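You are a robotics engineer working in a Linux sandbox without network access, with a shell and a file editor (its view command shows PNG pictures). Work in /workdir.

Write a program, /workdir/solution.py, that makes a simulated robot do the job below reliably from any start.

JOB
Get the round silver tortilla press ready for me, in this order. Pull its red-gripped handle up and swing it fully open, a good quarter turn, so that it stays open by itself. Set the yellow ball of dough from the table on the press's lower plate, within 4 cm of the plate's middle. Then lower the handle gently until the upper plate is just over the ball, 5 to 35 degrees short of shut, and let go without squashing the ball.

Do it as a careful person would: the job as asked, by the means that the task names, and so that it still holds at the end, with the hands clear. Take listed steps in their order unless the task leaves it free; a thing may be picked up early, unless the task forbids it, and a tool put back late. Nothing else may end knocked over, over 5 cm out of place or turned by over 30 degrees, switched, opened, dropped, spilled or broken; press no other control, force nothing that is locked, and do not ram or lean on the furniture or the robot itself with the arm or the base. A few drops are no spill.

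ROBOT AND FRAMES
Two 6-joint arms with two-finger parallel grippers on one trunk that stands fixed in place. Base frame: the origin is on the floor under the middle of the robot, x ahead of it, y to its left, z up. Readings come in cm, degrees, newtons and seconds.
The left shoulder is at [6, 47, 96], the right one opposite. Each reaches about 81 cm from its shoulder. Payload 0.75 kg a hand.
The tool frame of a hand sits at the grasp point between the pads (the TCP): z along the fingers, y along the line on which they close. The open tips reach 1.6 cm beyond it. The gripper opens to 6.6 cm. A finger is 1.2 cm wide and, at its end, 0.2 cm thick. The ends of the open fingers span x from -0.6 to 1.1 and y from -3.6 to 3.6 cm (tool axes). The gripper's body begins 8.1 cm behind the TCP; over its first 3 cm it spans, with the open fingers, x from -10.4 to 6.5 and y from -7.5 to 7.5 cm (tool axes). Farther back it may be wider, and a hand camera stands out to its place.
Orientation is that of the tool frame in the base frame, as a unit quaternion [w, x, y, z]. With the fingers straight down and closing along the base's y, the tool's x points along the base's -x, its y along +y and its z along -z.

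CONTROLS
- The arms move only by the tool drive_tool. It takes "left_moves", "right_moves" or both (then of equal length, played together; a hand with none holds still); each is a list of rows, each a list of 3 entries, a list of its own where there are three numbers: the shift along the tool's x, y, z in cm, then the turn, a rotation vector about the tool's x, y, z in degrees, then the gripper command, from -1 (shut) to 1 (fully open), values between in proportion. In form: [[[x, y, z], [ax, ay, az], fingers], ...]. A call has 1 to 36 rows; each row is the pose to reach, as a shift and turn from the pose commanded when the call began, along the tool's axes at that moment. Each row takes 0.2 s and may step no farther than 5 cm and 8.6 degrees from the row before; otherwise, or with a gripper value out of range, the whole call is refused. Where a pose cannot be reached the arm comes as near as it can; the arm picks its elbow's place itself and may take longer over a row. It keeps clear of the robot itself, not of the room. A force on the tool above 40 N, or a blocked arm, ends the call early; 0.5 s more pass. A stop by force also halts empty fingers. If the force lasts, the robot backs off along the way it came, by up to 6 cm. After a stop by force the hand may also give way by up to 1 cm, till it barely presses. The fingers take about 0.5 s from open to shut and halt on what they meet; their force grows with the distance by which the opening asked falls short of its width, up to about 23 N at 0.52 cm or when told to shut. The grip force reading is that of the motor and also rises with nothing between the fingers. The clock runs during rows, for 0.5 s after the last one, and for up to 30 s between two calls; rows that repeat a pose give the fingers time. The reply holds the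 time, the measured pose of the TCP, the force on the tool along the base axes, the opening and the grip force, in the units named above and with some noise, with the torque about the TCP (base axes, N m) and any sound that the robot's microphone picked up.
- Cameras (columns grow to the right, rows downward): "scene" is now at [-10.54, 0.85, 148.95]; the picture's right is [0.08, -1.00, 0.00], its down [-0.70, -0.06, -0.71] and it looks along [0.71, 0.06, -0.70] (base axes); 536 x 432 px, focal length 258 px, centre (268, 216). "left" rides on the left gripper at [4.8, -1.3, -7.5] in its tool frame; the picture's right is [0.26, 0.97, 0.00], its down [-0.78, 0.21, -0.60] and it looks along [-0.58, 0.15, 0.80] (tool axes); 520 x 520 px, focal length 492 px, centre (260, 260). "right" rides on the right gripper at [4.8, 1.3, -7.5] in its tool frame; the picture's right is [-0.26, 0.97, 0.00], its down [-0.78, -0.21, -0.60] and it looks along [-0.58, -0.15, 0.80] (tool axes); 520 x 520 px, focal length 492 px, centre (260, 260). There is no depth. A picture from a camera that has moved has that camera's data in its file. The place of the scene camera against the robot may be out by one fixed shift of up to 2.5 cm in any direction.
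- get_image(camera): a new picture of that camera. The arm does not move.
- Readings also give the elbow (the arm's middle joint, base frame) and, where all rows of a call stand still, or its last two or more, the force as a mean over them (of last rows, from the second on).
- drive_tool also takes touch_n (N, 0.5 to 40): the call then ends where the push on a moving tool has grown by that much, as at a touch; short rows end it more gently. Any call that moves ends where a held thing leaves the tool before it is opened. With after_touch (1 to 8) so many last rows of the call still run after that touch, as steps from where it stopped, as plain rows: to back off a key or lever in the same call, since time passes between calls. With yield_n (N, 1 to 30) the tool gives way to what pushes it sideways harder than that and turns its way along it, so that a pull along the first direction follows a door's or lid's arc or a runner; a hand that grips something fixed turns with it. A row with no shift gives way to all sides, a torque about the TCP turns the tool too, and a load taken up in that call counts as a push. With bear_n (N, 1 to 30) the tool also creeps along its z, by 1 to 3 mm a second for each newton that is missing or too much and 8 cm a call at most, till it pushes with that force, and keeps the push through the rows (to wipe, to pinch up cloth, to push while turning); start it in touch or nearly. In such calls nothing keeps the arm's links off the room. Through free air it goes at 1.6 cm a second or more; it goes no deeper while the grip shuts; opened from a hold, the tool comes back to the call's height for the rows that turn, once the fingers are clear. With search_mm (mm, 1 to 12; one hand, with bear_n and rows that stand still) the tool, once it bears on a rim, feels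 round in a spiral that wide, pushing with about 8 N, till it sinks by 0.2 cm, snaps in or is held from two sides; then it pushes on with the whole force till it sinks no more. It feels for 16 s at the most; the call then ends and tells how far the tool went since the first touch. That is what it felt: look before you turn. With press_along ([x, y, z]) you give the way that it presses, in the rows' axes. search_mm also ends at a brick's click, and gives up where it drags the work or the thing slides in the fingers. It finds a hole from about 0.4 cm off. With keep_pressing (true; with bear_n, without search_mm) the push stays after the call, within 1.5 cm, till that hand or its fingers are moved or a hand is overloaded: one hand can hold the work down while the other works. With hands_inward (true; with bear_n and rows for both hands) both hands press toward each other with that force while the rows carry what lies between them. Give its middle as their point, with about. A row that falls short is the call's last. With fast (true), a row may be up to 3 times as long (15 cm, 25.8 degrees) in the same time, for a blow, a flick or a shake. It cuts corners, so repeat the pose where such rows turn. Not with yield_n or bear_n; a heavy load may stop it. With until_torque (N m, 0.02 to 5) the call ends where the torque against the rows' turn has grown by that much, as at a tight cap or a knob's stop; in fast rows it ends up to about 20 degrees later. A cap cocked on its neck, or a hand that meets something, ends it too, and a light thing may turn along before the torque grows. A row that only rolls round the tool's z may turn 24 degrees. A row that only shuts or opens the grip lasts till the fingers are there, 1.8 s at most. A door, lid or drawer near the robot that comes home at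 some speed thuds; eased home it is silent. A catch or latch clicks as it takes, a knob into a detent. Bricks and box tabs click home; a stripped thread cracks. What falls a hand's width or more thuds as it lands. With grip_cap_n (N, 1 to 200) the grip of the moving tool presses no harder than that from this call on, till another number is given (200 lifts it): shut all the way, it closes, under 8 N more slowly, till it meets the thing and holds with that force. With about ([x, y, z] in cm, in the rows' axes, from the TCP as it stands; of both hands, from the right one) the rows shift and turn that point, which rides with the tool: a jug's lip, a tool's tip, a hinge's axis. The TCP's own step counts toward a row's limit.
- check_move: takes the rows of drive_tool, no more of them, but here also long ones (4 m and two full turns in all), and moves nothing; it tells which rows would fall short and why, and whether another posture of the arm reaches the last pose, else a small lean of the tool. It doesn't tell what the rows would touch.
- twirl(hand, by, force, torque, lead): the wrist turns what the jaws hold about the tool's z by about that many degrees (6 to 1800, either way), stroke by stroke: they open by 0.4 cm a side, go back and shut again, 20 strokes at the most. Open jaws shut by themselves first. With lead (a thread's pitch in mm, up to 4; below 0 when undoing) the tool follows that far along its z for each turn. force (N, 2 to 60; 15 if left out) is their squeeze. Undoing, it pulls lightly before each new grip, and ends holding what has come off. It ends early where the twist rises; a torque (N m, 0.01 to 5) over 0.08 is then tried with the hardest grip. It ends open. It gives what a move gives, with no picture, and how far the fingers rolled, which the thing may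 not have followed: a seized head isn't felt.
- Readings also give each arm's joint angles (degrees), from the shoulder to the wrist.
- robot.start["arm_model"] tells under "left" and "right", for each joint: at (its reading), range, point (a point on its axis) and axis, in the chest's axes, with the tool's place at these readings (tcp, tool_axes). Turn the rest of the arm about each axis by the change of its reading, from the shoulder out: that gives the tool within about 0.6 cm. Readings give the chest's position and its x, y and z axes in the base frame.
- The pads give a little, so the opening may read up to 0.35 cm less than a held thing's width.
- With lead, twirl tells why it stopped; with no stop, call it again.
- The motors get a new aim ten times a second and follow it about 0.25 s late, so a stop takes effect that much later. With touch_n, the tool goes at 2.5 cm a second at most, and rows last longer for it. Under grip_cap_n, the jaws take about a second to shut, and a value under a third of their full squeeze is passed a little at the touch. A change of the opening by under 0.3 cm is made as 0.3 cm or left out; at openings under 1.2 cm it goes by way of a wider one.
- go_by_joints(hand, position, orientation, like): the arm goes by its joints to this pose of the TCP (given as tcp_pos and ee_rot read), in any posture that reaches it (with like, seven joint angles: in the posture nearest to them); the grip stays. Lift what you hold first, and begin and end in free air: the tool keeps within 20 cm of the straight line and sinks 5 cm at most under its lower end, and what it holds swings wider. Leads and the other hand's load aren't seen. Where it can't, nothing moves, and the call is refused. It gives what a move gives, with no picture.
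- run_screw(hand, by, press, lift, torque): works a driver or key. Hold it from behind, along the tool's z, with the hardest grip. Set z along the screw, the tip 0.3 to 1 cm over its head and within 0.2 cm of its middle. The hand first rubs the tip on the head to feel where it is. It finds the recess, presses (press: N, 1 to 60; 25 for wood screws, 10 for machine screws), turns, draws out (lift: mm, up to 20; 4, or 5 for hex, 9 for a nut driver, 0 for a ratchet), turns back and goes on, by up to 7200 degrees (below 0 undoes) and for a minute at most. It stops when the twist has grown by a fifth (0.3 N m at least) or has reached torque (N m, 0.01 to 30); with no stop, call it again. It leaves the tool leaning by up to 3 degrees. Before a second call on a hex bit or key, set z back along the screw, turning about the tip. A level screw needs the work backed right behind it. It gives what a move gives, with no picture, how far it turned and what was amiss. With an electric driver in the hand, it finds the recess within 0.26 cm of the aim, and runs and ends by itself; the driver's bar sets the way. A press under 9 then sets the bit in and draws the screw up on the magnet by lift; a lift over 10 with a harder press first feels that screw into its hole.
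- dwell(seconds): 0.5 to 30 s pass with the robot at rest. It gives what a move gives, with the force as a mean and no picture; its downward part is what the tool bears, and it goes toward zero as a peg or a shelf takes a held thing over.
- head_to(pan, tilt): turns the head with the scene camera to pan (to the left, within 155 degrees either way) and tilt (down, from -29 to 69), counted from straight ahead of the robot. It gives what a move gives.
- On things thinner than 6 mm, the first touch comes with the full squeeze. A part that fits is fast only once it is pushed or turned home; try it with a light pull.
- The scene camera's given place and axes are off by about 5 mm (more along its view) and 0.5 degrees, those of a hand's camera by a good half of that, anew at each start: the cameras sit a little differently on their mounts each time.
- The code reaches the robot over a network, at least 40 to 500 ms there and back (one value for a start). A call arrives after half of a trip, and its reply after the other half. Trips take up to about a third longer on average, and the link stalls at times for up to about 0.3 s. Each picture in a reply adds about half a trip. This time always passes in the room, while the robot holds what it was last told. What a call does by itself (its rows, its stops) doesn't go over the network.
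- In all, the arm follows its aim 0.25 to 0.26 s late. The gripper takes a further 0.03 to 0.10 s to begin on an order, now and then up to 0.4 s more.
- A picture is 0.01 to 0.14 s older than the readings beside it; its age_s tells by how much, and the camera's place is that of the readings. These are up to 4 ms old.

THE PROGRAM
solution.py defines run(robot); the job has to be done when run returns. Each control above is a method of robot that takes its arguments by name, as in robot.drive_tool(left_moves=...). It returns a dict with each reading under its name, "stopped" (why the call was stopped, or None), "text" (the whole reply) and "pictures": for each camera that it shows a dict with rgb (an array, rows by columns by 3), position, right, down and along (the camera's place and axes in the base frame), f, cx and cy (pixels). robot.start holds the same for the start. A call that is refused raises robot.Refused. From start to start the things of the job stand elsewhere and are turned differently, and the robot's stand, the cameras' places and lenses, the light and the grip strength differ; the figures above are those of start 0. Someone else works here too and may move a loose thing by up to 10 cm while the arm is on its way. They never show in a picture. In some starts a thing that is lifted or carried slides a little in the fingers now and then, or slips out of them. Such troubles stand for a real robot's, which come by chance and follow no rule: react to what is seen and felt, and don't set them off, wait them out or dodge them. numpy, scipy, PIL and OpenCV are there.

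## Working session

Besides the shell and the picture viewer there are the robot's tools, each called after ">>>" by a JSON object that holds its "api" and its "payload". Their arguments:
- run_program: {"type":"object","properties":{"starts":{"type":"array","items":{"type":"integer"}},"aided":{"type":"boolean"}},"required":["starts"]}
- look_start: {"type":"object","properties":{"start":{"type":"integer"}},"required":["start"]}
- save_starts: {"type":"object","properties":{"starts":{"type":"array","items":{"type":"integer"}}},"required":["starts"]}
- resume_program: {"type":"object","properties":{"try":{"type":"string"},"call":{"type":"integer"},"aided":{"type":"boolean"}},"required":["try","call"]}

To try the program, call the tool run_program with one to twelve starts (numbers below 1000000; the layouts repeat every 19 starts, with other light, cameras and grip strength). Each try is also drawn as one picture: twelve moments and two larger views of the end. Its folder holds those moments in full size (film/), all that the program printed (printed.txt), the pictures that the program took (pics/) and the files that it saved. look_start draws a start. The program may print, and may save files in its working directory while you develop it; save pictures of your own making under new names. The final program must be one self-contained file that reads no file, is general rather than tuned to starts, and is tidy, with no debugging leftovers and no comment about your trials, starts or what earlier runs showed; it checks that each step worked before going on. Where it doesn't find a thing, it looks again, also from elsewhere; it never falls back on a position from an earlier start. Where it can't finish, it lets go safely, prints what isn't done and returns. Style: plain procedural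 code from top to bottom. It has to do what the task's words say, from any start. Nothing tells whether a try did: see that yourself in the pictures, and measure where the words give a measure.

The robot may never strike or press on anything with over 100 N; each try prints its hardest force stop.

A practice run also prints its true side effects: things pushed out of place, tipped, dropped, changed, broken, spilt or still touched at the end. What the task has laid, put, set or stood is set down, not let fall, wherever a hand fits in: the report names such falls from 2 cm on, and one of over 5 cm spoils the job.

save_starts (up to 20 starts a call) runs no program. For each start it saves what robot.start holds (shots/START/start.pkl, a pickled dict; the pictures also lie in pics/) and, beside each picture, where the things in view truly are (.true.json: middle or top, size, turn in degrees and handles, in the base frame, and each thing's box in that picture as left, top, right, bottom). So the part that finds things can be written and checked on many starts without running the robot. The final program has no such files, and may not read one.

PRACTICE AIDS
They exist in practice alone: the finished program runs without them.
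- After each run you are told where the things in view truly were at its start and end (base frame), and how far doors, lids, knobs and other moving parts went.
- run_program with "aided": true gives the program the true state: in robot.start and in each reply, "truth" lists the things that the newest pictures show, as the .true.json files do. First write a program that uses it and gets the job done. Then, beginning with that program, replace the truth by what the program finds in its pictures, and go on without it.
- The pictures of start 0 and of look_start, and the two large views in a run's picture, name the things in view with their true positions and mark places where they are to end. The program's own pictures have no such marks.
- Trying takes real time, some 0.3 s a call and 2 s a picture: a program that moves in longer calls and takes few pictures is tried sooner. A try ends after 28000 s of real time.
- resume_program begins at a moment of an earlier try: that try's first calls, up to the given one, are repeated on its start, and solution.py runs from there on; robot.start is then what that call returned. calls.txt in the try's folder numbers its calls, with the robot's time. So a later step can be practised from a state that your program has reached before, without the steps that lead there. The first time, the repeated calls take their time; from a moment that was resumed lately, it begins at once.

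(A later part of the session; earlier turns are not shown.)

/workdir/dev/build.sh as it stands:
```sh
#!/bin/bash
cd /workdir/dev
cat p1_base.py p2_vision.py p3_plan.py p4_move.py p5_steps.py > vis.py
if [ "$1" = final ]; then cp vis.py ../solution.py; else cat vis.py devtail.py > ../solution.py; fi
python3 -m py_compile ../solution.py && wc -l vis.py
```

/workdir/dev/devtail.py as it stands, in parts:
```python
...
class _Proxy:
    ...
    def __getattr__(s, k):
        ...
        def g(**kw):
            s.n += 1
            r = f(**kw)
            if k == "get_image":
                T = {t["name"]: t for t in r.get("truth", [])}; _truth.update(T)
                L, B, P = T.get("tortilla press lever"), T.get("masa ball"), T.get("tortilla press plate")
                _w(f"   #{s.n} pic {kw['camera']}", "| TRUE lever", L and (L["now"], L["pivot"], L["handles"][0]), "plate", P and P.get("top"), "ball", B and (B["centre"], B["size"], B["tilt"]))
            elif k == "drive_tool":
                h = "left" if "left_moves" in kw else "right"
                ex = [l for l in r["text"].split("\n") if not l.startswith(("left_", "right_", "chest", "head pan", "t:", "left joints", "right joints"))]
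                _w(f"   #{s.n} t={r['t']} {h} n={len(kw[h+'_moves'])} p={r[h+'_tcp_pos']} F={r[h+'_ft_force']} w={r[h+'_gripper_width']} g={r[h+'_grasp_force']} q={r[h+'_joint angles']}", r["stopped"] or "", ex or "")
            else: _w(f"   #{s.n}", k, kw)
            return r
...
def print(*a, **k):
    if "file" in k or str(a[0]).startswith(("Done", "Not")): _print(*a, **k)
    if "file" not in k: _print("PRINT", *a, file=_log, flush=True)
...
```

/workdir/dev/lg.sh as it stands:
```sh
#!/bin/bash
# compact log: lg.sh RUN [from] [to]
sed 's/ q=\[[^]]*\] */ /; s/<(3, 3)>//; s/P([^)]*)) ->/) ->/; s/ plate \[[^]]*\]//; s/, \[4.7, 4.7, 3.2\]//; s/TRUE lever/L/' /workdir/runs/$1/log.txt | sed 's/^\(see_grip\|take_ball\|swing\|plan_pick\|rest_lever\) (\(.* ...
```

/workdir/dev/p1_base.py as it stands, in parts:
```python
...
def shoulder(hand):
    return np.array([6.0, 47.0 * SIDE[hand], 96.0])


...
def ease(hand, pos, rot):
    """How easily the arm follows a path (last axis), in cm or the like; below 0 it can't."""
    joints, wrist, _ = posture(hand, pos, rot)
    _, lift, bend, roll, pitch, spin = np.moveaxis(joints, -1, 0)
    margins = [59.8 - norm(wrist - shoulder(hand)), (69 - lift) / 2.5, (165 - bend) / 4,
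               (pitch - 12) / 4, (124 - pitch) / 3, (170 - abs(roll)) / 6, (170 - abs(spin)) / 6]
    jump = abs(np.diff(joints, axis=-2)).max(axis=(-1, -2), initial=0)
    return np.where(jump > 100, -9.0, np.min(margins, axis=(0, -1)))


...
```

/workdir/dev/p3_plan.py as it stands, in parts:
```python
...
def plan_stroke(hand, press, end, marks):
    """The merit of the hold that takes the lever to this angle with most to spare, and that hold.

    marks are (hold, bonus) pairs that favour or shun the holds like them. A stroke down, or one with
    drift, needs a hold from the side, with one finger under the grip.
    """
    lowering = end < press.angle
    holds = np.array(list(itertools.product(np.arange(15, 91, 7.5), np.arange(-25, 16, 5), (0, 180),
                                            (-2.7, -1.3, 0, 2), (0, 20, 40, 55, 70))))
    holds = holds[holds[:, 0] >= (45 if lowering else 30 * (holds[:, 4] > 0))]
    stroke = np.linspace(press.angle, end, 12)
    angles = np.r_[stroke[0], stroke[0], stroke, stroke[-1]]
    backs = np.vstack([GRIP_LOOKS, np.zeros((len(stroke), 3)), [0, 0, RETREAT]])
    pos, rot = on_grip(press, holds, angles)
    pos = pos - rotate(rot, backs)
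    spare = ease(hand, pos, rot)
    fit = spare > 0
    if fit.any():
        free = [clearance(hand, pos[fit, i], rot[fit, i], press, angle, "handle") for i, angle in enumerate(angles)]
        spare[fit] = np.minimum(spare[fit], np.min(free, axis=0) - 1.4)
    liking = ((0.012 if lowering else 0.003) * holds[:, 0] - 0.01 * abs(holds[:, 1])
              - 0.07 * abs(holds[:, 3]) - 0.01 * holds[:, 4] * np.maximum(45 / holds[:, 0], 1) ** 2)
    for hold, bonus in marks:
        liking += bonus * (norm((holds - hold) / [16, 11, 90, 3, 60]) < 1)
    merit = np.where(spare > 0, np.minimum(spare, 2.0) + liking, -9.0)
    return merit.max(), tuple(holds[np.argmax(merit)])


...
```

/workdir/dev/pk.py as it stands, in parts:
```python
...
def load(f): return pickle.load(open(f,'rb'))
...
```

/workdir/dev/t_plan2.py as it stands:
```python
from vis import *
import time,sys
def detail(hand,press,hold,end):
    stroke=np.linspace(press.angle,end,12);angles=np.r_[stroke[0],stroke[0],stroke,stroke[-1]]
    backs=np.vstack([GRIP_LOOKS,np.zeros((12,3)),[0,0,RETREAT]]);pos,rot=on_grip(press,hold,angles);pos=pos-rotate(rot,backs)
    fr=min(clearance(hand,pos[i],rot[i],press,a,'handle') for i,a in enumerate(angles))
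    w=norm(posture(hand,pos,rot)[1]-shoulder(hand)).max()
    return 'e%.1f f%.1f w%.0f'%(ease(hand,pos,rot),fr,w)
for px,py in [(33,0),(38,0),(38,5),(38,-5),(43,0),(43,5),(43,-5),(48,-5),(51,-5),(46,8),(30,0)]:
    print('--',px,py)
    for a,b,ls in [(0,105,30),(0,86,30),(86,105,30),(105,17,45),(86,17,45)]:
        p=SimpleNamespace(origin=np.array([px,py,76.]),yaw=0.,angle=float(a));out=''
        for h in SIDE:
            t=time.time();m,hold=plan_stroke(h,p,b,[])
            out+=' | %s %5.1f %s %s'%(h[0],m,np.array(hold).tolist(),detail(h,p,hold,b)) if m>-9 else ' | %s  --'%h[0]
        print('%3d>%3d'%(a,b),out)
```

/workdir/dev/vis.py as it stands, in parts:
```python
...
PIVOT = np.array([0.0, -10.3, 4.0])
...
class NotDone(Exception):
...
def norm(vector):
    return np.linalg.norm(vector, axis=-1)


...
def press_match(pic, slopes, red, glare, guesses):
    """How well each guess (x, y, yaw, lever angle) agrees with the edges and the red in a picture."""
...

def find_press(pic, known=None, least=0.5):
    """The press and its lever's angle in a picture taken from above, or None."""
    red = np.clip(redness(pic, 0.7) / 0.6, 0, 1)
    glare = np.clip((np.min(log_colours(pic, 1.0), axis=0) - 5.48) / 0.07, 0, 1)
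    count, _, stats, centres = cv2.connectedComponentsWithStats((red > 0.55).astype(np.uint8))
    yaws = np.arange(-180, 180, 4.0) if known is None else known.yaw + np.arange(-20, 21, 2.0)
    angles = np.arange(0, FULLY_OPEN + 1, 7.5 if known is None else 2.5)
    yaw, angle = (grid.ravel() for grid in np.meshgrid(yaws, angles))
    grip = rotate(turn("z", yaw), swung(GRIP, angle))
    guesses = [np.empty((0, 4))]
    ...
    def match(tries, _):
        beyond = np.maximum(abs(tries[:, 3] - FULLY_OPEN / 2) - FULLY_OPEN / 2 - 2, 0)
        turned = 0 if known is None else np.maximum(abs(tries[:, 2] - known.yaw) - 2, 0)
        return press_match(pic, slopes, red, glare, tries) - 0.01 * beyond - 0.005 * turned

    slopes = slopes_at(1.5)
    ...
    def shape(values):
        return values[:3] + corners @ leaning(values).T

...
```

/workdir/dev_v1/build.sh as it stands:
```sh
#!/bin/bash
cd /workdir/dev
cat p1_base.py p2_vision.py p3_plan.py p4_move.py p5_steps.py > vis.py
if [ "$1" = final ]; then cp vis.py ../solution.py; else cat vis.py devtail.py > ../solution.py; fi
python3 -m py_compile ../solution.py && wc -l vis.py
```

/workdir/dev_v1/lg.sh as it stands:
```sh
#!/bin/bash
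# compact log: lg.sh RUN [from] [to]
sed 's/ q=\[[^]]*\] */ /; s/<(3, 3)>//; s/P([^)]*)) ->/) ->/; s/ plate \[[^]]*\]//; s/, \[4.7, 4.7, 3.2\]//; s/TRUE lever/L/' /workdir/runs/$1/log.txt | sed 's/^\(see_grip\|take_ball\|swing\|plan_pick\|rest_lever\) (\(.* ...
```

```bash
cd /workdir/dev && python3 - <<'E'
s=open('p2_vision.py').read()
s=s.replace('''def find_press(pic, known=None, least=0.5):
    """The press and its lever's angle in a picture taken from above, or None."""''','''def find_press(pic, known=None, least=0.5, doubt=0.5):
    """The press and its lever's angle in a picture taken from above, or None.

    A known press is taken to stand where it stood, within the doubt, unless the picture clearly shows otherwise.
    """''')
s=s.replace('''        turned = 0 if known is None else np.maximum(abs(tries[:, 2] - known.yaw) - 2, 0)
        return press_match(pic, slopes, red, glare, tries) - 0.01 * beyond - 0.005 * turned
''','''        score = press_match(pic, slopes, red, glare, tries) - 0.01 * beyond
        if known is None:
            return score
        turned = np.maximum(abs(tries[:, 2] - known.yaw) - doubt, 0)
        shifted = np.maximum(norm(tries[:, :2] - known.origin[:2]) - doubt, 0)
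        return score - np.minimum(0.02 * turned + 0.05 * shifted, 0.12) - 0.008 * turned
''')
open('p2_vision.py','w').write(s)
E
./build.sh; cat > t_press2.py <<'E'
import pickle,glob,sys
from vis import *
for d in sorted(glob.glob(sys.argv[1])):
    known=None
    for f in sorted(glob.glob(d+'/find_press*.pkl')):
        n,a,r,T=pickle.load(open(f,'rb'));pic=a[0]
        if pic['rgb'].shape[1]!=536: continue
        held=len(a)>2
        p=find_press(pic,known,0.4 if held else 0.5);L=T.get('tortilla press lever')
        print(f[8:].replace('find_press_',''),'held' if held else '    ',L and L['now'],p and ((p.origin-(np.array(L['pivot'])-PIVOT))[:2].round(1).tolist(),float(round(p.yaw,1)),'err %.1f'%(p.angle-L['now']),float(round(p.match,2))))
        if p and not held: known=p
E
python3 t_press2.py '../runs/012*' & python3 t_press2.py '../runs/011*' > /tmp/o2; wait; cat /tmp/o2
```

```text
1160 vis.py
012_start19/004.pkl      -0.0 ([-0.0, 1.7], 0.0, 'err 0.0', 0.6)
012_start19/015.pkl held 79.5 ([0.1, 1.9], 0.6, 'err 13.7', 0.42)
012_start19/017.pkl held 84.4 ([0.1, 1.2], -0.5, 'err 13.4', 0.42)
012_start19/019.pkl held 85.3 ([0.4, 1.8], -0.5, 'err 8.8', 0.42)
012_start19/025.pkl      85.4 ([0.3, 1.6], -0.0, 'err -1.3', 0.57)
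012_start19/037.pkl held 93.0 ([0.2, 1.3], 0.2, 'err -4.1', 0.46)
012_start19/039.pkl held 98.3 ([0.4, 1.1], 0.4, 'err -4.4', 0.45)
012_start19/045.pkl      98.8 ([0.6, 2.0], 0.6, 'err 1.4', 0.7)
012_start19/046.pkl      98.8 ([0.6, 2.1], 1.1, 'err 1.7', 0.72)
012_start19/058.pkl      98.8 ([0.5, 2.1], 1.6, 'err 1.7', 0.72)
012_start19/080.pkl      98.8 ([0.3, 2.1], 2.0, 'err 1.8', 0.73)
012_start19/099.pkl      98.8 ([0.3, 2.1], 2.2, 'err 1.7', 0.73)
012_start19/123.pkl      98.8 ([0.3, 1.8], 2.7, 'err 1.7', 0.72)
012_start19/159.pkl      14.7 ([0.2, 1.7], 2.2, 'err 0.7', 0.65)
012_start3/003.pkl      -0.0 ([0.9, -0.5], -0.6, 'err 0.0', 0.89)
012_start3/012.pkl held 79.6 ([0.4, -0.6], -1.1, 'err 4.9', 0.51)
012_start3/014.pkl held 82.0 ([0.4, -0.6], -0.9, 'err 4.9', 0.55)
012_start3/020.pkl      82.0 ([0.5, -0.7], -1.0, 'err -0.1', 0.83)
012_start3/032.pkl held 97.3 ([0.7, -0.4], -0.5, 'err -0.7', 0.81)
012_start3/034.pkl held 102.6 ([0.8, -0.5], -0.6, 'err -0.7', 0.84)
012_start3/036.pkl held 104.8 ([0.7, -0.5], -0.5, 'err -0.3', 0.85)
012_start3/042.pkl      105.0 ([0.7, -0.3], -1.5, 'err -2.1', 0.95)
012_start3/043.pkl      105.0 ([0.6, -0.4], -1.5, 'err -2.3', 0.95)
012_start3/072.pkl      105.0 ([0.7, -0.1], -1.4, 'err -1.6', 0.95)
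012_start3/079.pkl      105.0 ([0.7, -0.1], -1.3, 'err -1.5', 0.95)
012_start3/106.pkl      105.0 ([0.7, -0.2], -1.5, 'err -1.9', 0.95)
012_start3/143.pkl      16.7 ([0.4, -0.7], -1.0, 'err -0.5', 0.86)
012_start8/003.pkl      -0.0 ([2.2, 1.6], 1.3, 'err 0.0', 0.9)
012_start8/014.pkl held 80.7 ([1.6, 1.5], 0.8, 'err -80.7', 0.52)
012_start8/016.pkl held 85.9 ([1.5, 1.5], 1.1, 'err -85.9', 0.52)
012_start8/018.pkl held 86.8 ([1.3, 1.4], 0.8, 'err -86.8', 0.53)
012_start8/024.pkl      87.1 ([1.5, 1.2], 0.7, 'err 0.8', 0.82)
012_start8/035.pkl held 96.1 ([1.6, 1.8], 1.0, 'err -1.1', 0.73)
012_start8/037.pkl held 101.5 ([1.4, 1.4], 1.0, 'err -0.5', 0.77)
012_start8/039.pkl held 103.5 ([1.5, 1.5], 0.2, 'err -0.6', 0.78)
012_start8/045.pkl      105.0 ([1.5, 1.5], 0.5, 'err -0.2', 0.96)
012_start8/046.pkl      105.0 ([1.6, 1.6], 0.5, 'err -0.1', 0.95)
012_start8/069.pkl      105.0 ([1.5, 1.7], 0.8, 'err 0.3', 0.96)
012_start8/092.pkl      105.0 ([1.6, 1.5], 0.5, 'err -0.3', 0.96)
012_start8/129.pkl      14.2 ([1.6, 1.5], 0.3, 'err -1.0', 0.9)
012_start9/004.pkl      -0.0 ([2.0, -0.3], 1.0, 'err 0.0', 0.86)
012_start9/018.pkl held 2.2 ([1.3, -0.1], 0.5, 'err -2.2', 0.71)
012_start9/025.pkl      -0.0 ([2.0, -0.3], 0.9, 'err 0.0', 0.87)
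012_start9/037.pkl held 3.7 ([1.3, -0.5], 0.4, 'err 0.4', 0.74)
012_start9/044.pkl      -0.0 ([2.0, -0.4], 1.1, 'err 0.0', 0.86)
012_start9/055.pkl held 2.6 ([1.2, -0.4], 1.4, 'err -2.6', 0.63)
012_start9/062.pkl      -0.0 ([1.8, -0.4], 1.6, 'err 0.0', 0.85)
012_start9/084.pkl held 94.5 ([1.3, -0.1], 2.2, 'err -1.0', 0.81)
012_start9/086.pkl held 99.9 ([1.3, -0.1], 2.1, 'err 0.4', 0.84)
012_start9/088.pkl held 103.3 ([1.2, -0.1], 2.1, 'err 0.4', 0.82)
012_start9/094.pkl      105.0 ([1.2, -0.1], 2.1, 'err -0.2', 0.95)
012_start9/095.pkl      105.0 ([1.0, -0.1], 2.6, 'err -0.2', 0.96)
012_start9/125.pkl      105.0 ([1.1, -0.1], 2.9, 'err -0.1', 0.96)
012_start9/163.pkl      15.5 ([1.0, -0.3], 2.3, 'err 0.1', 0.86)
011_start18/004.pkl      -0.0 ([-2.1, -0.7], -0.6, 'err 0.0', 0.9)
011_start18/020.pkl      102.0 ([-2.4, -0.4], 0.2, 'err 0.1', 0.85)
011_start18/022.pkl      102.8 ([-2.4, -0.2], 0.7, 'err 0.6', 0.86)
011_start18/029.pkl      105.0 ([-2.6, -0.3], 0.5, 'err -0.5', 1.0)
011_start18/030.pkl      105.0 ([-2.5, -0.3], 0.3, 'err -0.3', 1.0)
011_start18/041.pkl      105.0 ([-2.5, -0.3], 0.3, 'err -0.4', 1.0)
011_start18/051.pkl      105.0 ([-2.5, -0.3], 0.1, 'err -0.4', 1.0)
011_start18/077.pkl      105.0 ([-2.5, -0.3], 0.3, 'err -0.3', 1.0)
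011_start18/099.pkl      105.0 ([-2.5, -0.3], 0.3, 'err -0.3', 1.0)
011_start18/100.pkl      105.0 ([-2.5, -0.2], 0.2, 'err -0.4', 1.0)
011_start18/137.pkl      14.9 ([-2.7, -0.6], 0.7, 'err 0.8', 0.87)
011_start19/004.pkl      -0.0 ([-0.1, 1.7], -0.7, 'err 0.0', 0.6)
011_start19/006.pkl      -0.0 ([-0.3, 1.8], -0.3, 'err 0.0', 0.61)
011_start19/008.pkl      -0.0 ([0.2, 1.7], -0.6, 'err 0.0', 0.61)
011_start19/010.pkl      -0.0 ([0.2, 2.0], -0.1, 'err 0.0', 0.61)
011_start3/003.pkl      -0.0 ([0.9, -0.5], -0.6, 'err 0.0', 0.89)
011_start3/019.pkl      81.1 ([0.6, -0.7], -0.1, 'err 0.6', 0.73)
011_start3/021.pkl      85.1 ([0.6, -0.4], 0.3, 'err 0.7', 0.75)
011_start3/028.pkl      85.2 ([0.3, -0.5], -0.2, 'err 0.1', 0.82)
011_start3/043.pkl      96.7 ([0.5, -0.3], 0.2, 'err -0.1', 0.75)
011_start3/045.pkl      102.1 ([0.5, -0.3], 0.7, 'err 0.1', 0.8)
011_start3/052.pkl      105.0 ([0.2, -0.1], 0.8, 'err -0.9', 0.94)
011_start3/053.pkl      105.0 ([0.4, 0.3], 0.2, 'err -0.6', 0.93)
011_start3/055.pkl      105.0 ([0.4, -0.2], -0.3, 'err -1.7', 0.9)
011_start3/057.pkl      105.0 ([0.4, -0.6], -0.3, 'err -2.0', 0.98)
011_start3/059.pkl      105.0 ([0.3, -0.2], -0.3, 'err -1.8', 0.91)
011_start3/061.pkl      105.0 ([0.4, 0.1], 0.2, 'err -1.6', 0.95)
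011_start3/063.pkl      105.0 ([0.6, -0.5], -0.3, 'err -1.9', 0.96)
011_start3/065.pkl      105.0 ([0.4, -0.4], 0.1, 'err -1.7', 0.96)
011_start7/003.pkl      -0.0 ([-0.6, -1.8], -0.4, 'err 0.0', 0.86)
011_start7/021.pkl      -0.0 ([-0.6, -1.9], -0.2, 'err 0.0', 0.87)
011_start7/033.pkl      85.6 ([-1.0, -1.4], 0.0, 'err -1.1', 0.74)
011_start7/040.pkl      85.4 ([-1.3, -2.2], -0.5, 'err -0.1', 0.79)
011_start7/059.pkl      97.6 ([-1.2, -1.7], -0.1, 'err 0.4', 0.69)
011_start7/061.pkl      102.5 ([-1.1, -1.7], 0.4, 'err 1.1', 0.72)
011_start7/068.pkl      105.0 ([-1.2, -1.9], -0.1, 'err -0.5', 0.94)
011_start7/069.pkl      105.0 ([-1.1, -1.7], -0.0, 'err -0.1', 0.95)
011_start7/095.pkl      105.0 ([-1.2, -1.6], 0.3, 'err 0.3', 0.94)
011_start7/096.pkl      105.0 ([-1.3, -1.5], 0.8, 'err 0.6', 0.94)
011_start7/135.pkl      15.5 ([-1.1, -2.0], 0.3, 'err -0.8', 0.87)
011_start8/003.pkl      -0.0 ([2.3, 1.6], 1.2, 'err 0.0', 0.91)
011_start8/016.pkl      80.3 ([1.8, 1.6], 0.6, 'err 1.6', 0.5)
011_start8/018.pkl      83.4 ([1.3, 1.3], 0.1, 'err -83.4', 0.54)
011_start8/025.pkl      83.8 ([1.4, 1.4], 0.5, 'err 1.1', 0.83)
011_start8/040.pkl      97.0 ([1.5, 1.7], 1.0, 'err -0.3', 0.76)
011_start8/042.pkl      102.3 ([1.5, 1.6], 1.4, 'err 0.2', 0.77)
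011_start8/049.pkl      105.0 ([1.5, 1.6], 1.0, 'err 0.1', 0.95)
011_start8/050.pkl      105.0 ([1.4, 1.4], 0.5, 'err -0.4', 0.95)
011_start8/076.pkl      105.0 ([1.5, 1.5], 0.7, 'err -0.3', 0.95)
011_start8/088.pkl      105.0 ([1.4, 1.5], 0.5, 'err -0.4', 0.95)
011_start8/098.pkl      105.0 ([1.5, 1.5], 0.1, 'err -0.4', 0.95)
011_start8/111.pkl      105.0 ([1.5, 1.5], 0.6, 'err -0.1', 0.95)
011_start8/123.pkl      105.0 ([1.5, 1.6], 0.8, 'err 0.1', 0.95)
011_start8/135.pkl      105.0 ([1.4, 1.5], 0.5, 'err -0.4', 0.95)
011_start8/145.pkl      105.0 ([1.5, 1.5], 0.5, 'err -0.4', 0.95)
011_start9/004.pkl      -0.0 ([2.2, -0.3], -0.9, 'err 0.0', 0.86)
011_start9/023.pkl      -0.0 ([2.2, -0.3], -0.8, 'err 0.0', 0.86)
011_start9/038.pkl      -0.0 ([2.3, -0.3], -0.3, 'err 0.0', 0.86)
011_start9/053.pkl      -0.0 ([2.3, -0.3], 0.0, 'err 0.0', 0.86)
011_start9/068.pkl      -0.0 ([2.1, -0.4], 0.4, 'err 0.0', 0.86)
011_start9/083.pkl      97.8 ([1.4, -0.2], 1.2, 'err -0.1', 0.75)
011_start9/085.pkl      102.7 ([1.3, -0.2], 1.7, 'err 0.4', 0.79)
011_start9/092.pkl      105.0 ([1.1, -0.1], 2.2, 'err -0.0', 0.95)
011_start9/093.pkl      105.0 ([1.1, 0.0], 2.5, 'err 0.1', 0.96)
011_start9/103.pkl      105.0 ([1.0, 0.0], 2.6, 'err 0.0', 0.95)
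```

```bash
cd /workdir/dev && python3 - <<'E'
s=open('p1_base.py').read()
s=s.replace("margins = [59.8 - norm(wrist - shoulder(hand)), (69","margins = [(59.7 - norm(wrist - shoulder(hand))) / 1.8, (69")
open('p1_base.py','w').write(s)
s=open('p3_plan.py').read()
s=s.replace('''np.arange(15, 91, 7.5), np.arange(-25, 16, 5), (0, 180),
                                            (-2.7, -1.3, 0, 2), (0, 20, 40, 55, 70))))
    holds = holds[holds[:, 0] >= (45 if lowering else 30 * (holds[:, 4] > 0))]''','''np.arange(30, 91, 7.5), np.arange(-25, 16, 5), (0, 180),
                                            (-2.7, -1.3, 0, 1.5), (0, 20, 40, 55, 70, 85))))
    if lowering:
        holds = holds[(holds[:, 0] >= 45) & (holds[:, 3] <= 0)]''')
open('p3_plan.py','w').write(s)
s=open('t_plan2.py').read()
s=s.replace("[(0,105,30),(0,86,30),(86,105,30),(105,17,45),(86,17,45)]","[(0,86,30),(0,82,30),(84,105,30),(105,86,0),(105,17,45),(86,17,45)]").replace("w%.0f","w%.1f")
open('t_plan2.py','w').write(s)
E
./build.sh; time python3 t_plan2.py
```

```text
1161 vis.py
-- 33 0
  0> 86  | l   0.8 [37.5, 5.0, 0.0, 1.5, 70.0] e2.1 f3.3 w56.0 | r   0.5 [37.5, -10.0, 180.0, -1.3, 20.0] e0.8 f2.7 w58.2
  0> 82  | l   0.8 [37.5, 5.0, 0.0, 1.5, 70.0] e2.6 f3.3 w55.1 | r   0.6 [37.5, -15.0, 180.0, 0.0, 20.0] e1.0 f2.8 w58.0
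 84>105  | l   1.2 [90.0, -10.0, 0.0, -1.3, 85.0] e2.0 f3.5 w56.0 | r   2.2 [90.0, 5.0, 180.0, 0.0, 0.0] e2.1 f4.1 w38.9
105> 86  | l   2.0 [90.0, -10.0, 0.0, -1.3, 85.0] e2.0 f3.5 w56.0 | r   3.0 [90.0, 10.0, 0.0, 0.0, 0.0] e7.3 f4.0 w38.4
105> 17  | l   0.7 [75.0, 5.0, 0.0, 0.0, 70.0] e0.6 f2.5 w58.6 | r   2.1 [67.5, 0.0, 0.0, -1.3, 0.0] e1.3 f3.1 w57.3
 86> 17  | l   2.4 [75.0, 10.0, 0.0, 0.0, 40.0] e3.1 f3.7 w54.2 | r   2.6 [52.5, -5.0, 0.0, 0.0, 0.0] e2.2 f4.5 w55.8
-- 38 0
  0> 86  | l   1.0 [45.0, 5.0, 0.0, 1.5, 70.0] e2.5 f3.1 w55.1 | r   1.0 [52.5, -15.0, 0.0, -1.3, 0.0] e1.1 f2.6 w57.8
  0> 82  | l   1.1 [52.5, 5.0, 0.0, 1.5, 55.0] e2.1 f3.0 w55.8 | r   1.0 [52.5, -15.0, 0.0, -1.3, 0.0] e1.1 f2.6 w57.8
 84>105  | l   0.5 [82.5, -10.0, 0.0, -2.7, 85.0] e1.4 f2.9 w56.7 | r   2.2 [67.5, 0.0, 0.0, 0.0, 0.0] e3.0 f3.6 w33.9
105> 86  | l   1.2 [82.5, -10.0, 0.0, -2.7, 85.0] e1.4 f2.9 w56.7 | r   3.0 [90.0, 10.0, 0.0, 0.0, 0.0] e7.6 f4.0 w39.8
105> 17  | l  -- | r   1.9 [67.5, 0.0, 0.0, -2.7, 0.0] e1.4 f2.6 w57.1
 86> 17  | l   2.5 [82.5, 10.0, 0.0, 0.0, 40.0] e3.3 f3.7 w53.8 | r   2.4 [60.0, -5.0, 0.0, -1.3, 0.0] e1.9 f3.2 w56.3
-- 38 5
  0> 86  | l   1.2 [52.5, 5.0, 0.0, 1.5, 40.0] e1.8 f3.0 w56.5 | r  --
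  0> 82  | l   1.2 [52.5, 5.0, 0.0, 1.5, 40.0] e2.4 f3.0 w55.3 | r  --
 84>105  | l   1.7 [90.0, -5.0, 180.0, 1.5, 40.0] e2.2 f3.5 w55.7 | r   2.2 [90.0, 5.0, 180.0, 0.0, 0.0] e2.5 f4.1 w44.8
105> 86  | l   2.3 [90.0, 0.0, 180.0, 0.0, 40.0] e2.2 f3.0 w55.8 | r   3.0 [90.0, 10.0, 0.0, 0.0, 0.0] e8.6 f4.0 w44.3
105> 17  | l   1.8 [82.5, 10.0, 0.0, -1.3, 55.0] e1.6 f2.9 w56.5 | r   1.5 [52.5, -15.0, 0.0, -2.7, 0.0] e1.6 f2.6 w56.9
 86> 17  | l   2.7 [82.5, 10.0, 0.0, 0.0, 20.0] e3.3 f3.8 w53.8 | r   1.5 [52.5, -15.0, 0.0, -2.7, 0.0] e1.6 f2.6 w56.9
-- 38 -5
  0> 86  | l   0.8 [52.5, 5.0, 0.0, 1.5, 85.0] e2.2 f3.0 w55.8 | r   1.2 [45.0, -5.0, 180.0, 0.0, 20.0] e1.3 f2.9 w57.3
  0> 82  | l   0.8 [45.0, 5.0, 0.0, 1.5, 85.0] e2.3 f3.1 w55.6 | r   1.4 [45.0, -10.0, 180.0, 0.0, 20.0] e1.9 f3.0 w55.8
 84>105  | l  -- | r   2.2 [75.0, 5.0, 0.0, 0.0, 0.0] e2.1 f3.8 w31.9
105> 86  | l  -- | r   3.0 [90.0, 10.0, 0.0, 0.0, 0.0] e5.6 f4.0 w35.5
105> 17  | l  -- | r   2.5 [75.0, 10.0, 0.0, -2.7, 0.0] e1.9 f3.5 w56.0
 86> 17  | l   2.3 [82.5, 10.0, 0.0, 0.0, 55.0] e2.0 f3.7 w56.0 | r   2.9 [75.0, 0.0, 180.0, 0.0, 0.0] e2.4 f3.8 w55.4
-- 43 0
  0> 86  | l   1.1 [60.0, 5.0, 0.0, 1.5, 55.0] e1.7 f3.0 w56.7 | r   0.1 [52.5, -15.0, 0.0, -2.7, 0.0] e0.3 f1.9 w58.2
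  0> 82  | l   1.1 [60.0, 5.0, 0.0, 1.5, 55.0] e2.4 f3.0 w55.4 | r   0.2 [52.5, -15.0, 0.0, -2.7, 0.0] e0.4 f1.9 w58.2
 84>105  | l  -0.2 [82.5, -5.0, 0.0, -2.7, 55.0] e0.4 f1.8 w59.0 | r   2.2 [67.5, 0.0, 0.0, 0.0, 0.0] e3.0 f3.6 w36.3
105> 86  | l   0.6 [82.5, -5.0, 0.0, -2.7, 55.0] e0.4 f2.0 w59.0 | r   3.0 [90.0, 10.0, 0.0, 0.0, 0.0] e8.2 f4.0 w41.8
105> 17  | l  -- | r   1.8 [60.0, -5.0, 0.0, -2.7, 0.0] e1.3 f3.0 w56.7
 86> 17  | l   2.6 [90.0, 10.0, 0.0, 0.0, 40.0] e3.0 f3.7 w54.4 | r   2.0 [60.0, -5.0, 0.0, -2.7, 0.0] e1.7 f3.0 w56.7
-- 43 5
  0> 86  | l   1.3 [60.0, 5.0, 0.0, 1.5, 40.0] e2.2 f3.0 w55.8 | r  --
  0> 82  | l   1.3 [60.0, 5.0, 0.0, 1.5, 40.0] e2.9 f3.0 w54.5 | r  --
 84>105  | l   1.1 [90.0, 0.0, 180.0, 0.0, 40.0] e1.2 f3.0 w57.5 | r   2.2 [90.0, 5.0, 180.0, 0.0, 0.0] e2.6 f4.1 w46.5
105> 86  | l   1.9 [82.5, -10.0, 0.0, -1.3, 85.0] e2.0 f3.3 w56.1 | r   3.0 [90.0, 10.0, 0.0, 0.0, 0.0] e7.6 f4.0 w46.0
105> 17  | l   1.3 [90.0, 5.0, 0.0, 0.0, 40.0] e0.6 f2.5 w58.6 | r   0.9 [52.5, -15.0, 0.0, -2.7, 0.0] e0.6 f2.6 w58.6
 86> 17  | l   2.8 [90.0, 10.0, 0.0, 0.0, 20.0] e3.5 f3.7 w53.5 | r   0.9 [52.5, -15.0, 0.0, -2.7, 0.0] e0.6 f2.6 w58.6
-- 43 -5
  0> 86  | l   0.6 [67.5, 5.0, 0.0, 0.0, 70.0] e1.3 f2.5 w57.2 | r   1.4 [60.0, -10.0, 0.0, 0.0, 0.0] e1.3 f2.8 w57.3
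  0> 82  | l   0.8 [52.5, 5.0, 0.0, 1.5, 85.0] e2.0 f3.0 w56.2 | r   1.4 [60.0, -10.0, 0.0, 0.0, 0.0] e1.3 f2.8 w57.3
 84>105  | l  -- | r   2.2 [75.0, 5.0, 0.0, 0.0, 0.0] e3.3 f3.8 w34.3
105> 86  | l  -- | r   3.0 [90.0, 10.0, 0.0, 0.0, 0.0] e6.2 f4.0 w37.7
105> 17  | l  -- | r   2.3 [52.5, 5.0, 0.0, -1.3, 20.0] e2.1 f3.4 w55.9
 86> 17  | l   1.5 [90.0, 5.0, 0.0, 0.0, 40.0] e0.9 f2.5 w58.0 | r   2.8 [67.5, 0.0, 0.0, 0.0, 0.0] e2.0 f3.6 w56.1
-- 48 -5
  0> 86  | l  -0.3 [67.5, 5.0, 0.0, -1.3, 70.0] e0.3 f1.8 w59.1 | r   0.3 [60.0, -10.0, 0.0, -1.3, 0.0] e0.3 f2.1 w58.1
  0> 82  | l   0.4 [67.5, 5.0, 0.0, 0.0, 70.0] e1.0 f2.5 w57.9 | r   0.6 [60.0, -10.0, 0.0, -1.3, 0.0] e0.6 f2.1 w58.1
 84>105  | l  -- | r   2.2 [75.0, 5.0, 0.0, 0.0, 0.0] e2.5 f3.8 w37.3
105> 86  | l  -- | r   3.0 [90.0, 10.0, 0.0, 0.0, 0.0] e7.4 f4.0 w40.4
105> 17  | l  -- | r   1.7 [75.0, 5.0, 0.0, -2.7, 0.0] e1.0 f2.6 w57.9
 86> 17  | l   0.6 [82.5, 5.0, 0.0, -1.3, 55.0] e0.3 f1.8 w59.1 | r   2.2 [67.5, 0.0, 0.0, -1.3, 0.0] e1.5 f3.1 w57.0
-- 51 -5
  0> 86  | l  -- | r  -0.2 [30.0, -25.0, 0.0, -1.3, 0.0] e0.0 f1.6 w58.9
  0> 82  | l  -0.3 [67.5, 5.0, 0.0, -1.3, 70.0] e0.3 f1.8 w59.2 | r  -0.1 [60.0, -10.0, 0.0, -2.7, 0.0] e0.0 f1.6 w58.4
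 84>105  | l  -- | r   2.2 [90.0, 10.0, 0.0, 0.0, 0.0] e7.2 f4.0 w42.9
105> 86  | l  -- | r   3.0 [90.0, 10.0, 0.0, 0.0, 0.0] e7.2 f4.0 w42.2
105> 17  | l  -- | r   1.3 [75.0, -5.0, 0.0, 0.0, 0.0] e0.6 f1.8 w58.7
 86> 17  | l  -- | r   1.9 [67.5, 0.0, 0.0, -2.7, 0.0] e1.4 f2.6 w57.3
-- 46 8
  0> 86  | l   1.3 [60.0, 5.0, 0.0, 1.5, 40.0] e3.1 f3.0 w54.2 | r  --
  0> 82  | l   1.3 [60.0, 5.0, 0.0, 1.5, 40.0] e3.8 f3.0 w52.9 | r  --
 84>105  | l   1.7 [90.0, -5.0, 180.0, 1.5, 40.0] e2.0 f3.5 w56.2 | r   2.2 [90.0, 5.0, 180.0, 0.0, 0.0] e3.1 f4.1 w50.3
105> 86  | l   2.3 [90.0, 0.0, 180.0, 0.0, 40.0] e2.0 f3.0 w56.2 | r   3.0 [90.0, 5.0, 180.0, 0.0, 0.0] e2.2 f4.1 w49.5
105> 17  | l   1.7 [90.0, 5.0, 0.0, 0.0, 40.0] e1.4 f2.5 w57.2 | r  --
 86> 17  | l   2.8 [90.0, 10.0, 0.0, 0.0, 20.0] e4.3 f3.7 w52.0 | r  --
-- 30 0
  0> 86  | l  -0.9 [30.0, 5.0, 0.0, 1.5, 70.0] e1.1 f2.1 w57.8 | r  -0.2 [30.0, -10.0, 180.0, 0.0, 20.0] e0.4 f1.6 w59.0
  0> 82  | l  -0.9 [30.0, 10.0, 0.0, 1.5, 70.0] e1.2 f2.2 w57.5 | r  -0.2 [30.0, -10.0, 180.0, 0.0, 20.0] e0.4 f1.6 w59.0
 84>105  | l   1.4 [90.0, 5.0, 0.0, -2.7, 55.0] e2.0 f3.7 w56.2 | r   2.2 [90.0, 5.0, 180.0, 0.0, 0.0] e2.2 f4.1 w38.4
105> 86  | l   2.3 [90.0, 0.0, 0.0, -2.7, 55.0] e2.2 f3.3 w55.1 | r   3.0 [90.0, 10.0, 0.0, 0.0, 0.0] e7.1 f4.0 w37.9
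105> 17  | l   1.1 [75.0, 5.0, 0.0, 0.0, 70.0] e1.0 f2.3 w57.9 | r   2.1 [52.5, 0.0, 0.0, 0.0, 20.0] e1.7 f3.0 w56.7
 86> 17  | l   2.2 [67.5, 10.0, 0.0, 0.0, 40.0] e2.2 f3.3 w55.7 | r   2.7 [60.0, -5.0, 0.0, 0.0, 0.0] e2.2 f3.4 w55.8
real	0m22.866s
user	0m21.530s
sys	0m1.439s
```

```bash
cd /workdir && dev/lg.sh 012_start19 141 250 200 | grep -v "^settle\|^travel" | sed 's/| L ([^)]*)//' 
```

```text
   #72 t=144.1 right n=10 p=[54.73, -26.39, 78.91] F=[-4.0, -0.7, 6.0] w=4.49 g=3.2 
   #73 pic right  ball ([53.4, -25.2, 77.6], 0)
see_ball ( [55.1, -26.38, 78.14] 1.00) -> [55.02, -26.39, 78.15]
ball_in_hand () -> [0.35, -0.01, 0.73]
take_ball (  [51.76, -25.96, 77.67] ) -> [0.35, -0.01, 0.73]
PRINT miss [ 3.26 -0.44  0.48] held [ 0.35 -0.01  0.73]
   #74 t=148.5 right n=22 p=[44.7, -27.88, 81.32] F=[1.3, -0.3, 0.0] w=1.72 g=0.1 stopped in row 10 (right hand): the held thing left the tool; the commanded pose is now the measured one ['stopped in 
ball_in_hand () -> None
ball_in_hand () -> None
   #75 t=150.2 right n=5 p=[41.89, -27.86, 83.4] F=[10.1, 6.6, -9.8] w=0.0 g=6.1 
   #76 t=152.3 right n=5 p=[41.79, -27.9, 83.5] F=[6.9, 3.1, -7.2] w=6.59 g=0.1 
   #77 t=154.7 right n=8 p=[37.17, -27.71, 88.62] F=[9.5, 7.9, -8.1] w=6.59 g=0.1 
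   #78 pic right  ball ([49.7, -26.0, 77.6], 0)
see_ball ( [44.97, -27.89, 78.01] 2.00) -> None
set_ball_down ( [44.97, -27.89, 78.01] ) -> False
   #79 t=158.7 right n=14 p=[29.32, -44.69, 109.95] F=[1.4, 1.5, -7.5] w=6.59 g=0.0 
   #80 pic scene  ball ([49.7, -26.0, 77.6], 0)
find_press () -> P([41.92, 1.97, 76.0] yaw 7.8 ang 101.5 0.74)
find_ball () -> [46.92, -26.83, 77.6]
   #81 t=162.9 right n=12 p=[28.2, -21.15, 104.39] F=[-6.2, -9.4, -4.4] w=6.59 g=0.0 
   #82 pic right  ball ([49.7, -26.0, 77.6], 0)
find_press (P([42.86, 0.1, 76.07] yaw 7.8 ang 101.5 []) 0.25) -> P([41.6, -0.62, 76.0] yaw 10.8 ang 102.1 0.34)
find_ball (P([41.6, -0.62, 76.0] yaw 10.8 ang 102.1 0.34) <(520, 520)>) -> [49.11, -27.42, 77.6]
search_ball () -> [2.34, -27.73, 1.6]
plan_pick ( [48.96, -27.06, 77.67] [42.86, 0.1, 80.47]) -> (4.37 )
PRINT merit 4.4
   #83 t=168.7 right n=13 p=[37.02, -27.36, 83.41] F=[-8.5, -6.5, 5.3] w=6.59 g=0.0 
   #84 pic right  ball ([49.7, -26.0, 77.6], 0)
see_ball ( [48.96, -27.06, 77.67] 5.00) -> [51.66, -27.08, 78.74]
   #85 t=172.1 right n=11 p=[46.6, -26.88, 81.84] F=[-9.1, -5.5, 5.3] w=6.59 g=0.0 
   #86 t=173.0 right n=1 p=[47.09, -27.02, 81.74] F=[-9.8, -5.0, 6.1] w=6.59 g=0.1 
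   #87 pic right  ball ([49.7, -26.0, 77.6], 0)
see_ball ( [51.66, -27.08, 78.74] 2.00) -> [51.42, -27.28, 78.32]
   #88 t=175.2 right n=4 p=[49.96, -27.31, 80.37] F=[-8.9, -4.2, 5.9] w=6.59 g=0.1 
   #89 pic right  ball ([49.7, -26.0, 77.6], 0)
see_ball ( [51.42, -27.28, 78.32] 1.00) -> [51.43, -27.26, 78.16]
   #90 t=176.8 right n=2 p=[51.09, -27.17, 78.84] F=[-9.5, -4.3, 6.7] w=6.59 g=0.0 
   #91 t=180.7 right n=10 p=[51.22, -27.18, 78.77] F=[-3.8, -2.1, 2.5] w=4.41 g=4.5 
   #92 pic right  ball ([49.7, -26.1, 77.6], 0)
see_ball ( [51.59, -27.18, 78.0] 1.00) -> [51.34, -27.25, 78.23]
ball_in_hand () -> [0.31, -0.07, 0.46]
take_ball (  [48.96, -27.06, 77.67] ) -> [0.31, -0.07, 0.46]
PRINT miss [ 2.37 -0.19  0.56] held [ 0.31 -0.07  0.46]
   #93 t=184.0 right n=22 p=[45.49, -28.25, 81.39] F=[0.3, -1.2, 2.5] w=2.38 g=0.2 stopped in row 7 (right hand): the held thing left the tool; the commanded pose is now the measured one ['stopped in 
ball_in_hand () -> None
ball_in_hand () -> None
   #94 t=185.7 right n=5 p=[42.68, -28.29, 83.46] F=[10.2, 6.5, -9.2] w=0.0 g=0.2 
   #95 t=187.8 right n=5 p=[42.61, -28.35, 83.54] F=[7.6, 8.4, -8.0] w=6.59 g=0.1 
   #96 t=190.2 right n=8 p=[37.88, -28.07, 88.62] F=[10.7, 8.3, -8.0] w=6.59 g=0.0 
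   #97 pic right  ball ([49.1, -26.6, 77.6], 0)
see_ball ( [45.6, -28.32, 78.06] 2.00) -> [50.74, -28.64, 78.0]
set_ball_down ( [45.6, -28.32, 78.06] ) -> False
   #98 t=194.3 right n=14 p=[29.2, -45.02, 110.19] F=[2.6, 1.8, -8.4] w=6.59 g=0.1 
   #99 pic scene  ball ([49.1, -26.6, 77.6], 0)
find_press () -> P([41.92, 1.99, 76.0] yaw 7.9 ang 101.5 0.74)
find_ball () -> None
   #100 t=198.5 right n=12 p=[28.12, -21.14, 104.01] F=[-7.0, -10.0, -4.3] w=6.59 g=0.1 
   #101 pic right  ball ([49.1, -26.6, 77.6], 0)
find_press (P([42.86, 0.12, 76.07] yaw 7.9 ang 101.5 []) 0.25) -> P([41.41, -0.63, 76.0] yaw 10.7 ang 102.0 0.35)
find_ball (P([41.41, -0.63, 76.0] yaw 10.7 ang 102.0 0.35) <(520, 520)>) -> [48.53, -27.87, 77.6]
search_ball () -> [1.93, -28.09, 1.6]
plan_pick ( [48.62, -27.44, 77.67] [42.86, 0.12, 80.47]) -> (4.37 )
PRINT merit 4.4
   #102 t=204.3 right n=13 p=[36.97, -27.22, 83.63] F=[0.5, 2.6, 5.4] w=6.59 g=0.1 
   #103 pic right  ball ([49.1, -26.6, 77.6], 0)
see_ball ( [48.62, -27.44, 77.67] 5.00) -> [50.9, -27.64, 78.86]
   #104 t=207.5 right n=10 p=[45.58, -27.95, 81.7] F=[-8.6, -5.7, 5.9] w=6.59 g=0.1 
   #105 t=208.4 right n=1 p=[46.33, -27.55, 81.82] F=[-7.6, -7.0, 6.3] w=6.59 g=0.0 
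   #106 pic right  ball ([49.1, -26.6, 77.6], 0)
see_ball ( [50.9, -27.64, 78.86] 2.00) -> [50.81, -27.77, 78.34]
   #107 t=210.7 right n=4 p=[49.42, -27.85, 80.24] F=[-9.3, -4.6, 6.4] w=6.59 g=0.0 
   #108 pic right  ball ([49.1, -26.6, 77.6], 0)
see_ball ( [50.81, -27.77, 78.34] 1.00) -> [50.84, -27.68, 78.23]
   #109 t=212.3 right n=2 p=[50.61, -27.65, 79.08] F=[-9.8, -4.2, 6.7] w=6.59 g=0.1 
   #110 t=216.2 right n=10 p=[50.77, -27.66, 78.94] F=[-6.1, -3.3, 4.7] w=4.45 g=4.5 
   #111 pic right  ball ([49.1, -26.6, 77.6], 0)
see_ball ( [51.14, -27.66, 78.17] 1.00) -> [50.75, -27.64, 78.25]
ball_in_hand () -> [0.51, 0.02, 0.47]
take_ball (  [48.62, -27.44, 77.67] ) -> [0.51, 0.02, 0.47]
PRINT miss [ 2.13 -0.2   0.58] held [0.51 0.02 0.47]
   #112 t=221.8 right n=22 p=[35.71, -6.43, 83.83] F=[-4.2, -13.8, 2.2] w=4.45 g=3.7 
   #113 t=224.2 right n=8 p=[43.72, -0.21, 83.88] F=[-9.4, -16.7, 2.9] w=4.45 g=4.2 
   #114 pic right  ball ([42.6, 1.3, 82.9], 4)
see_ball ( [44.09, -0.21, 83.11] 1.00) -> [43.64, -0.17, 83.16]
ball_in_hand () -> [0.57, 0.04, 0.44]
   #115 t=225.7 right n=2 p=[44.26, -0.16, 82.94] F=[-10.2, -16.2, 4.2] w=4.45 g=4.3 
   #116 pic right  ball ([43.1, 1.3, 82.0], 4)
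see_ball ( [44.63, -0.17, 82.17] 1.00) -> [44.14, -0.13, 82.21]
ball_in_hand () -> [0.61, 0.04, 0.42]
   #117 t=227.7 right n=4 p=[44.32, -0.02, 81.84] F=[-8.2, -15.6, 5.5] w=4.45 g=3.7 
   #118 t=229.5 right n=5 p=[44.35, 0.15, 81.84] F=[-9.0, -16.3, 4.2] w=6.59 g=0.0 
   #119 t=231.9 right n=8 p=[39.61, -0.02, 84.65] F=[9.2, 18.5, -7.7] w=6.59 g=0.2 
   #120 pic right  ball ([43.2, 1.4, 80.4], 0)
see_ball ( [44.14, 0.0, 80.88] 2.00) -> [44.62, -0.32, 80.47]
set_ball_down ( [44.14, 0.0, 80.88] ) -> True
```

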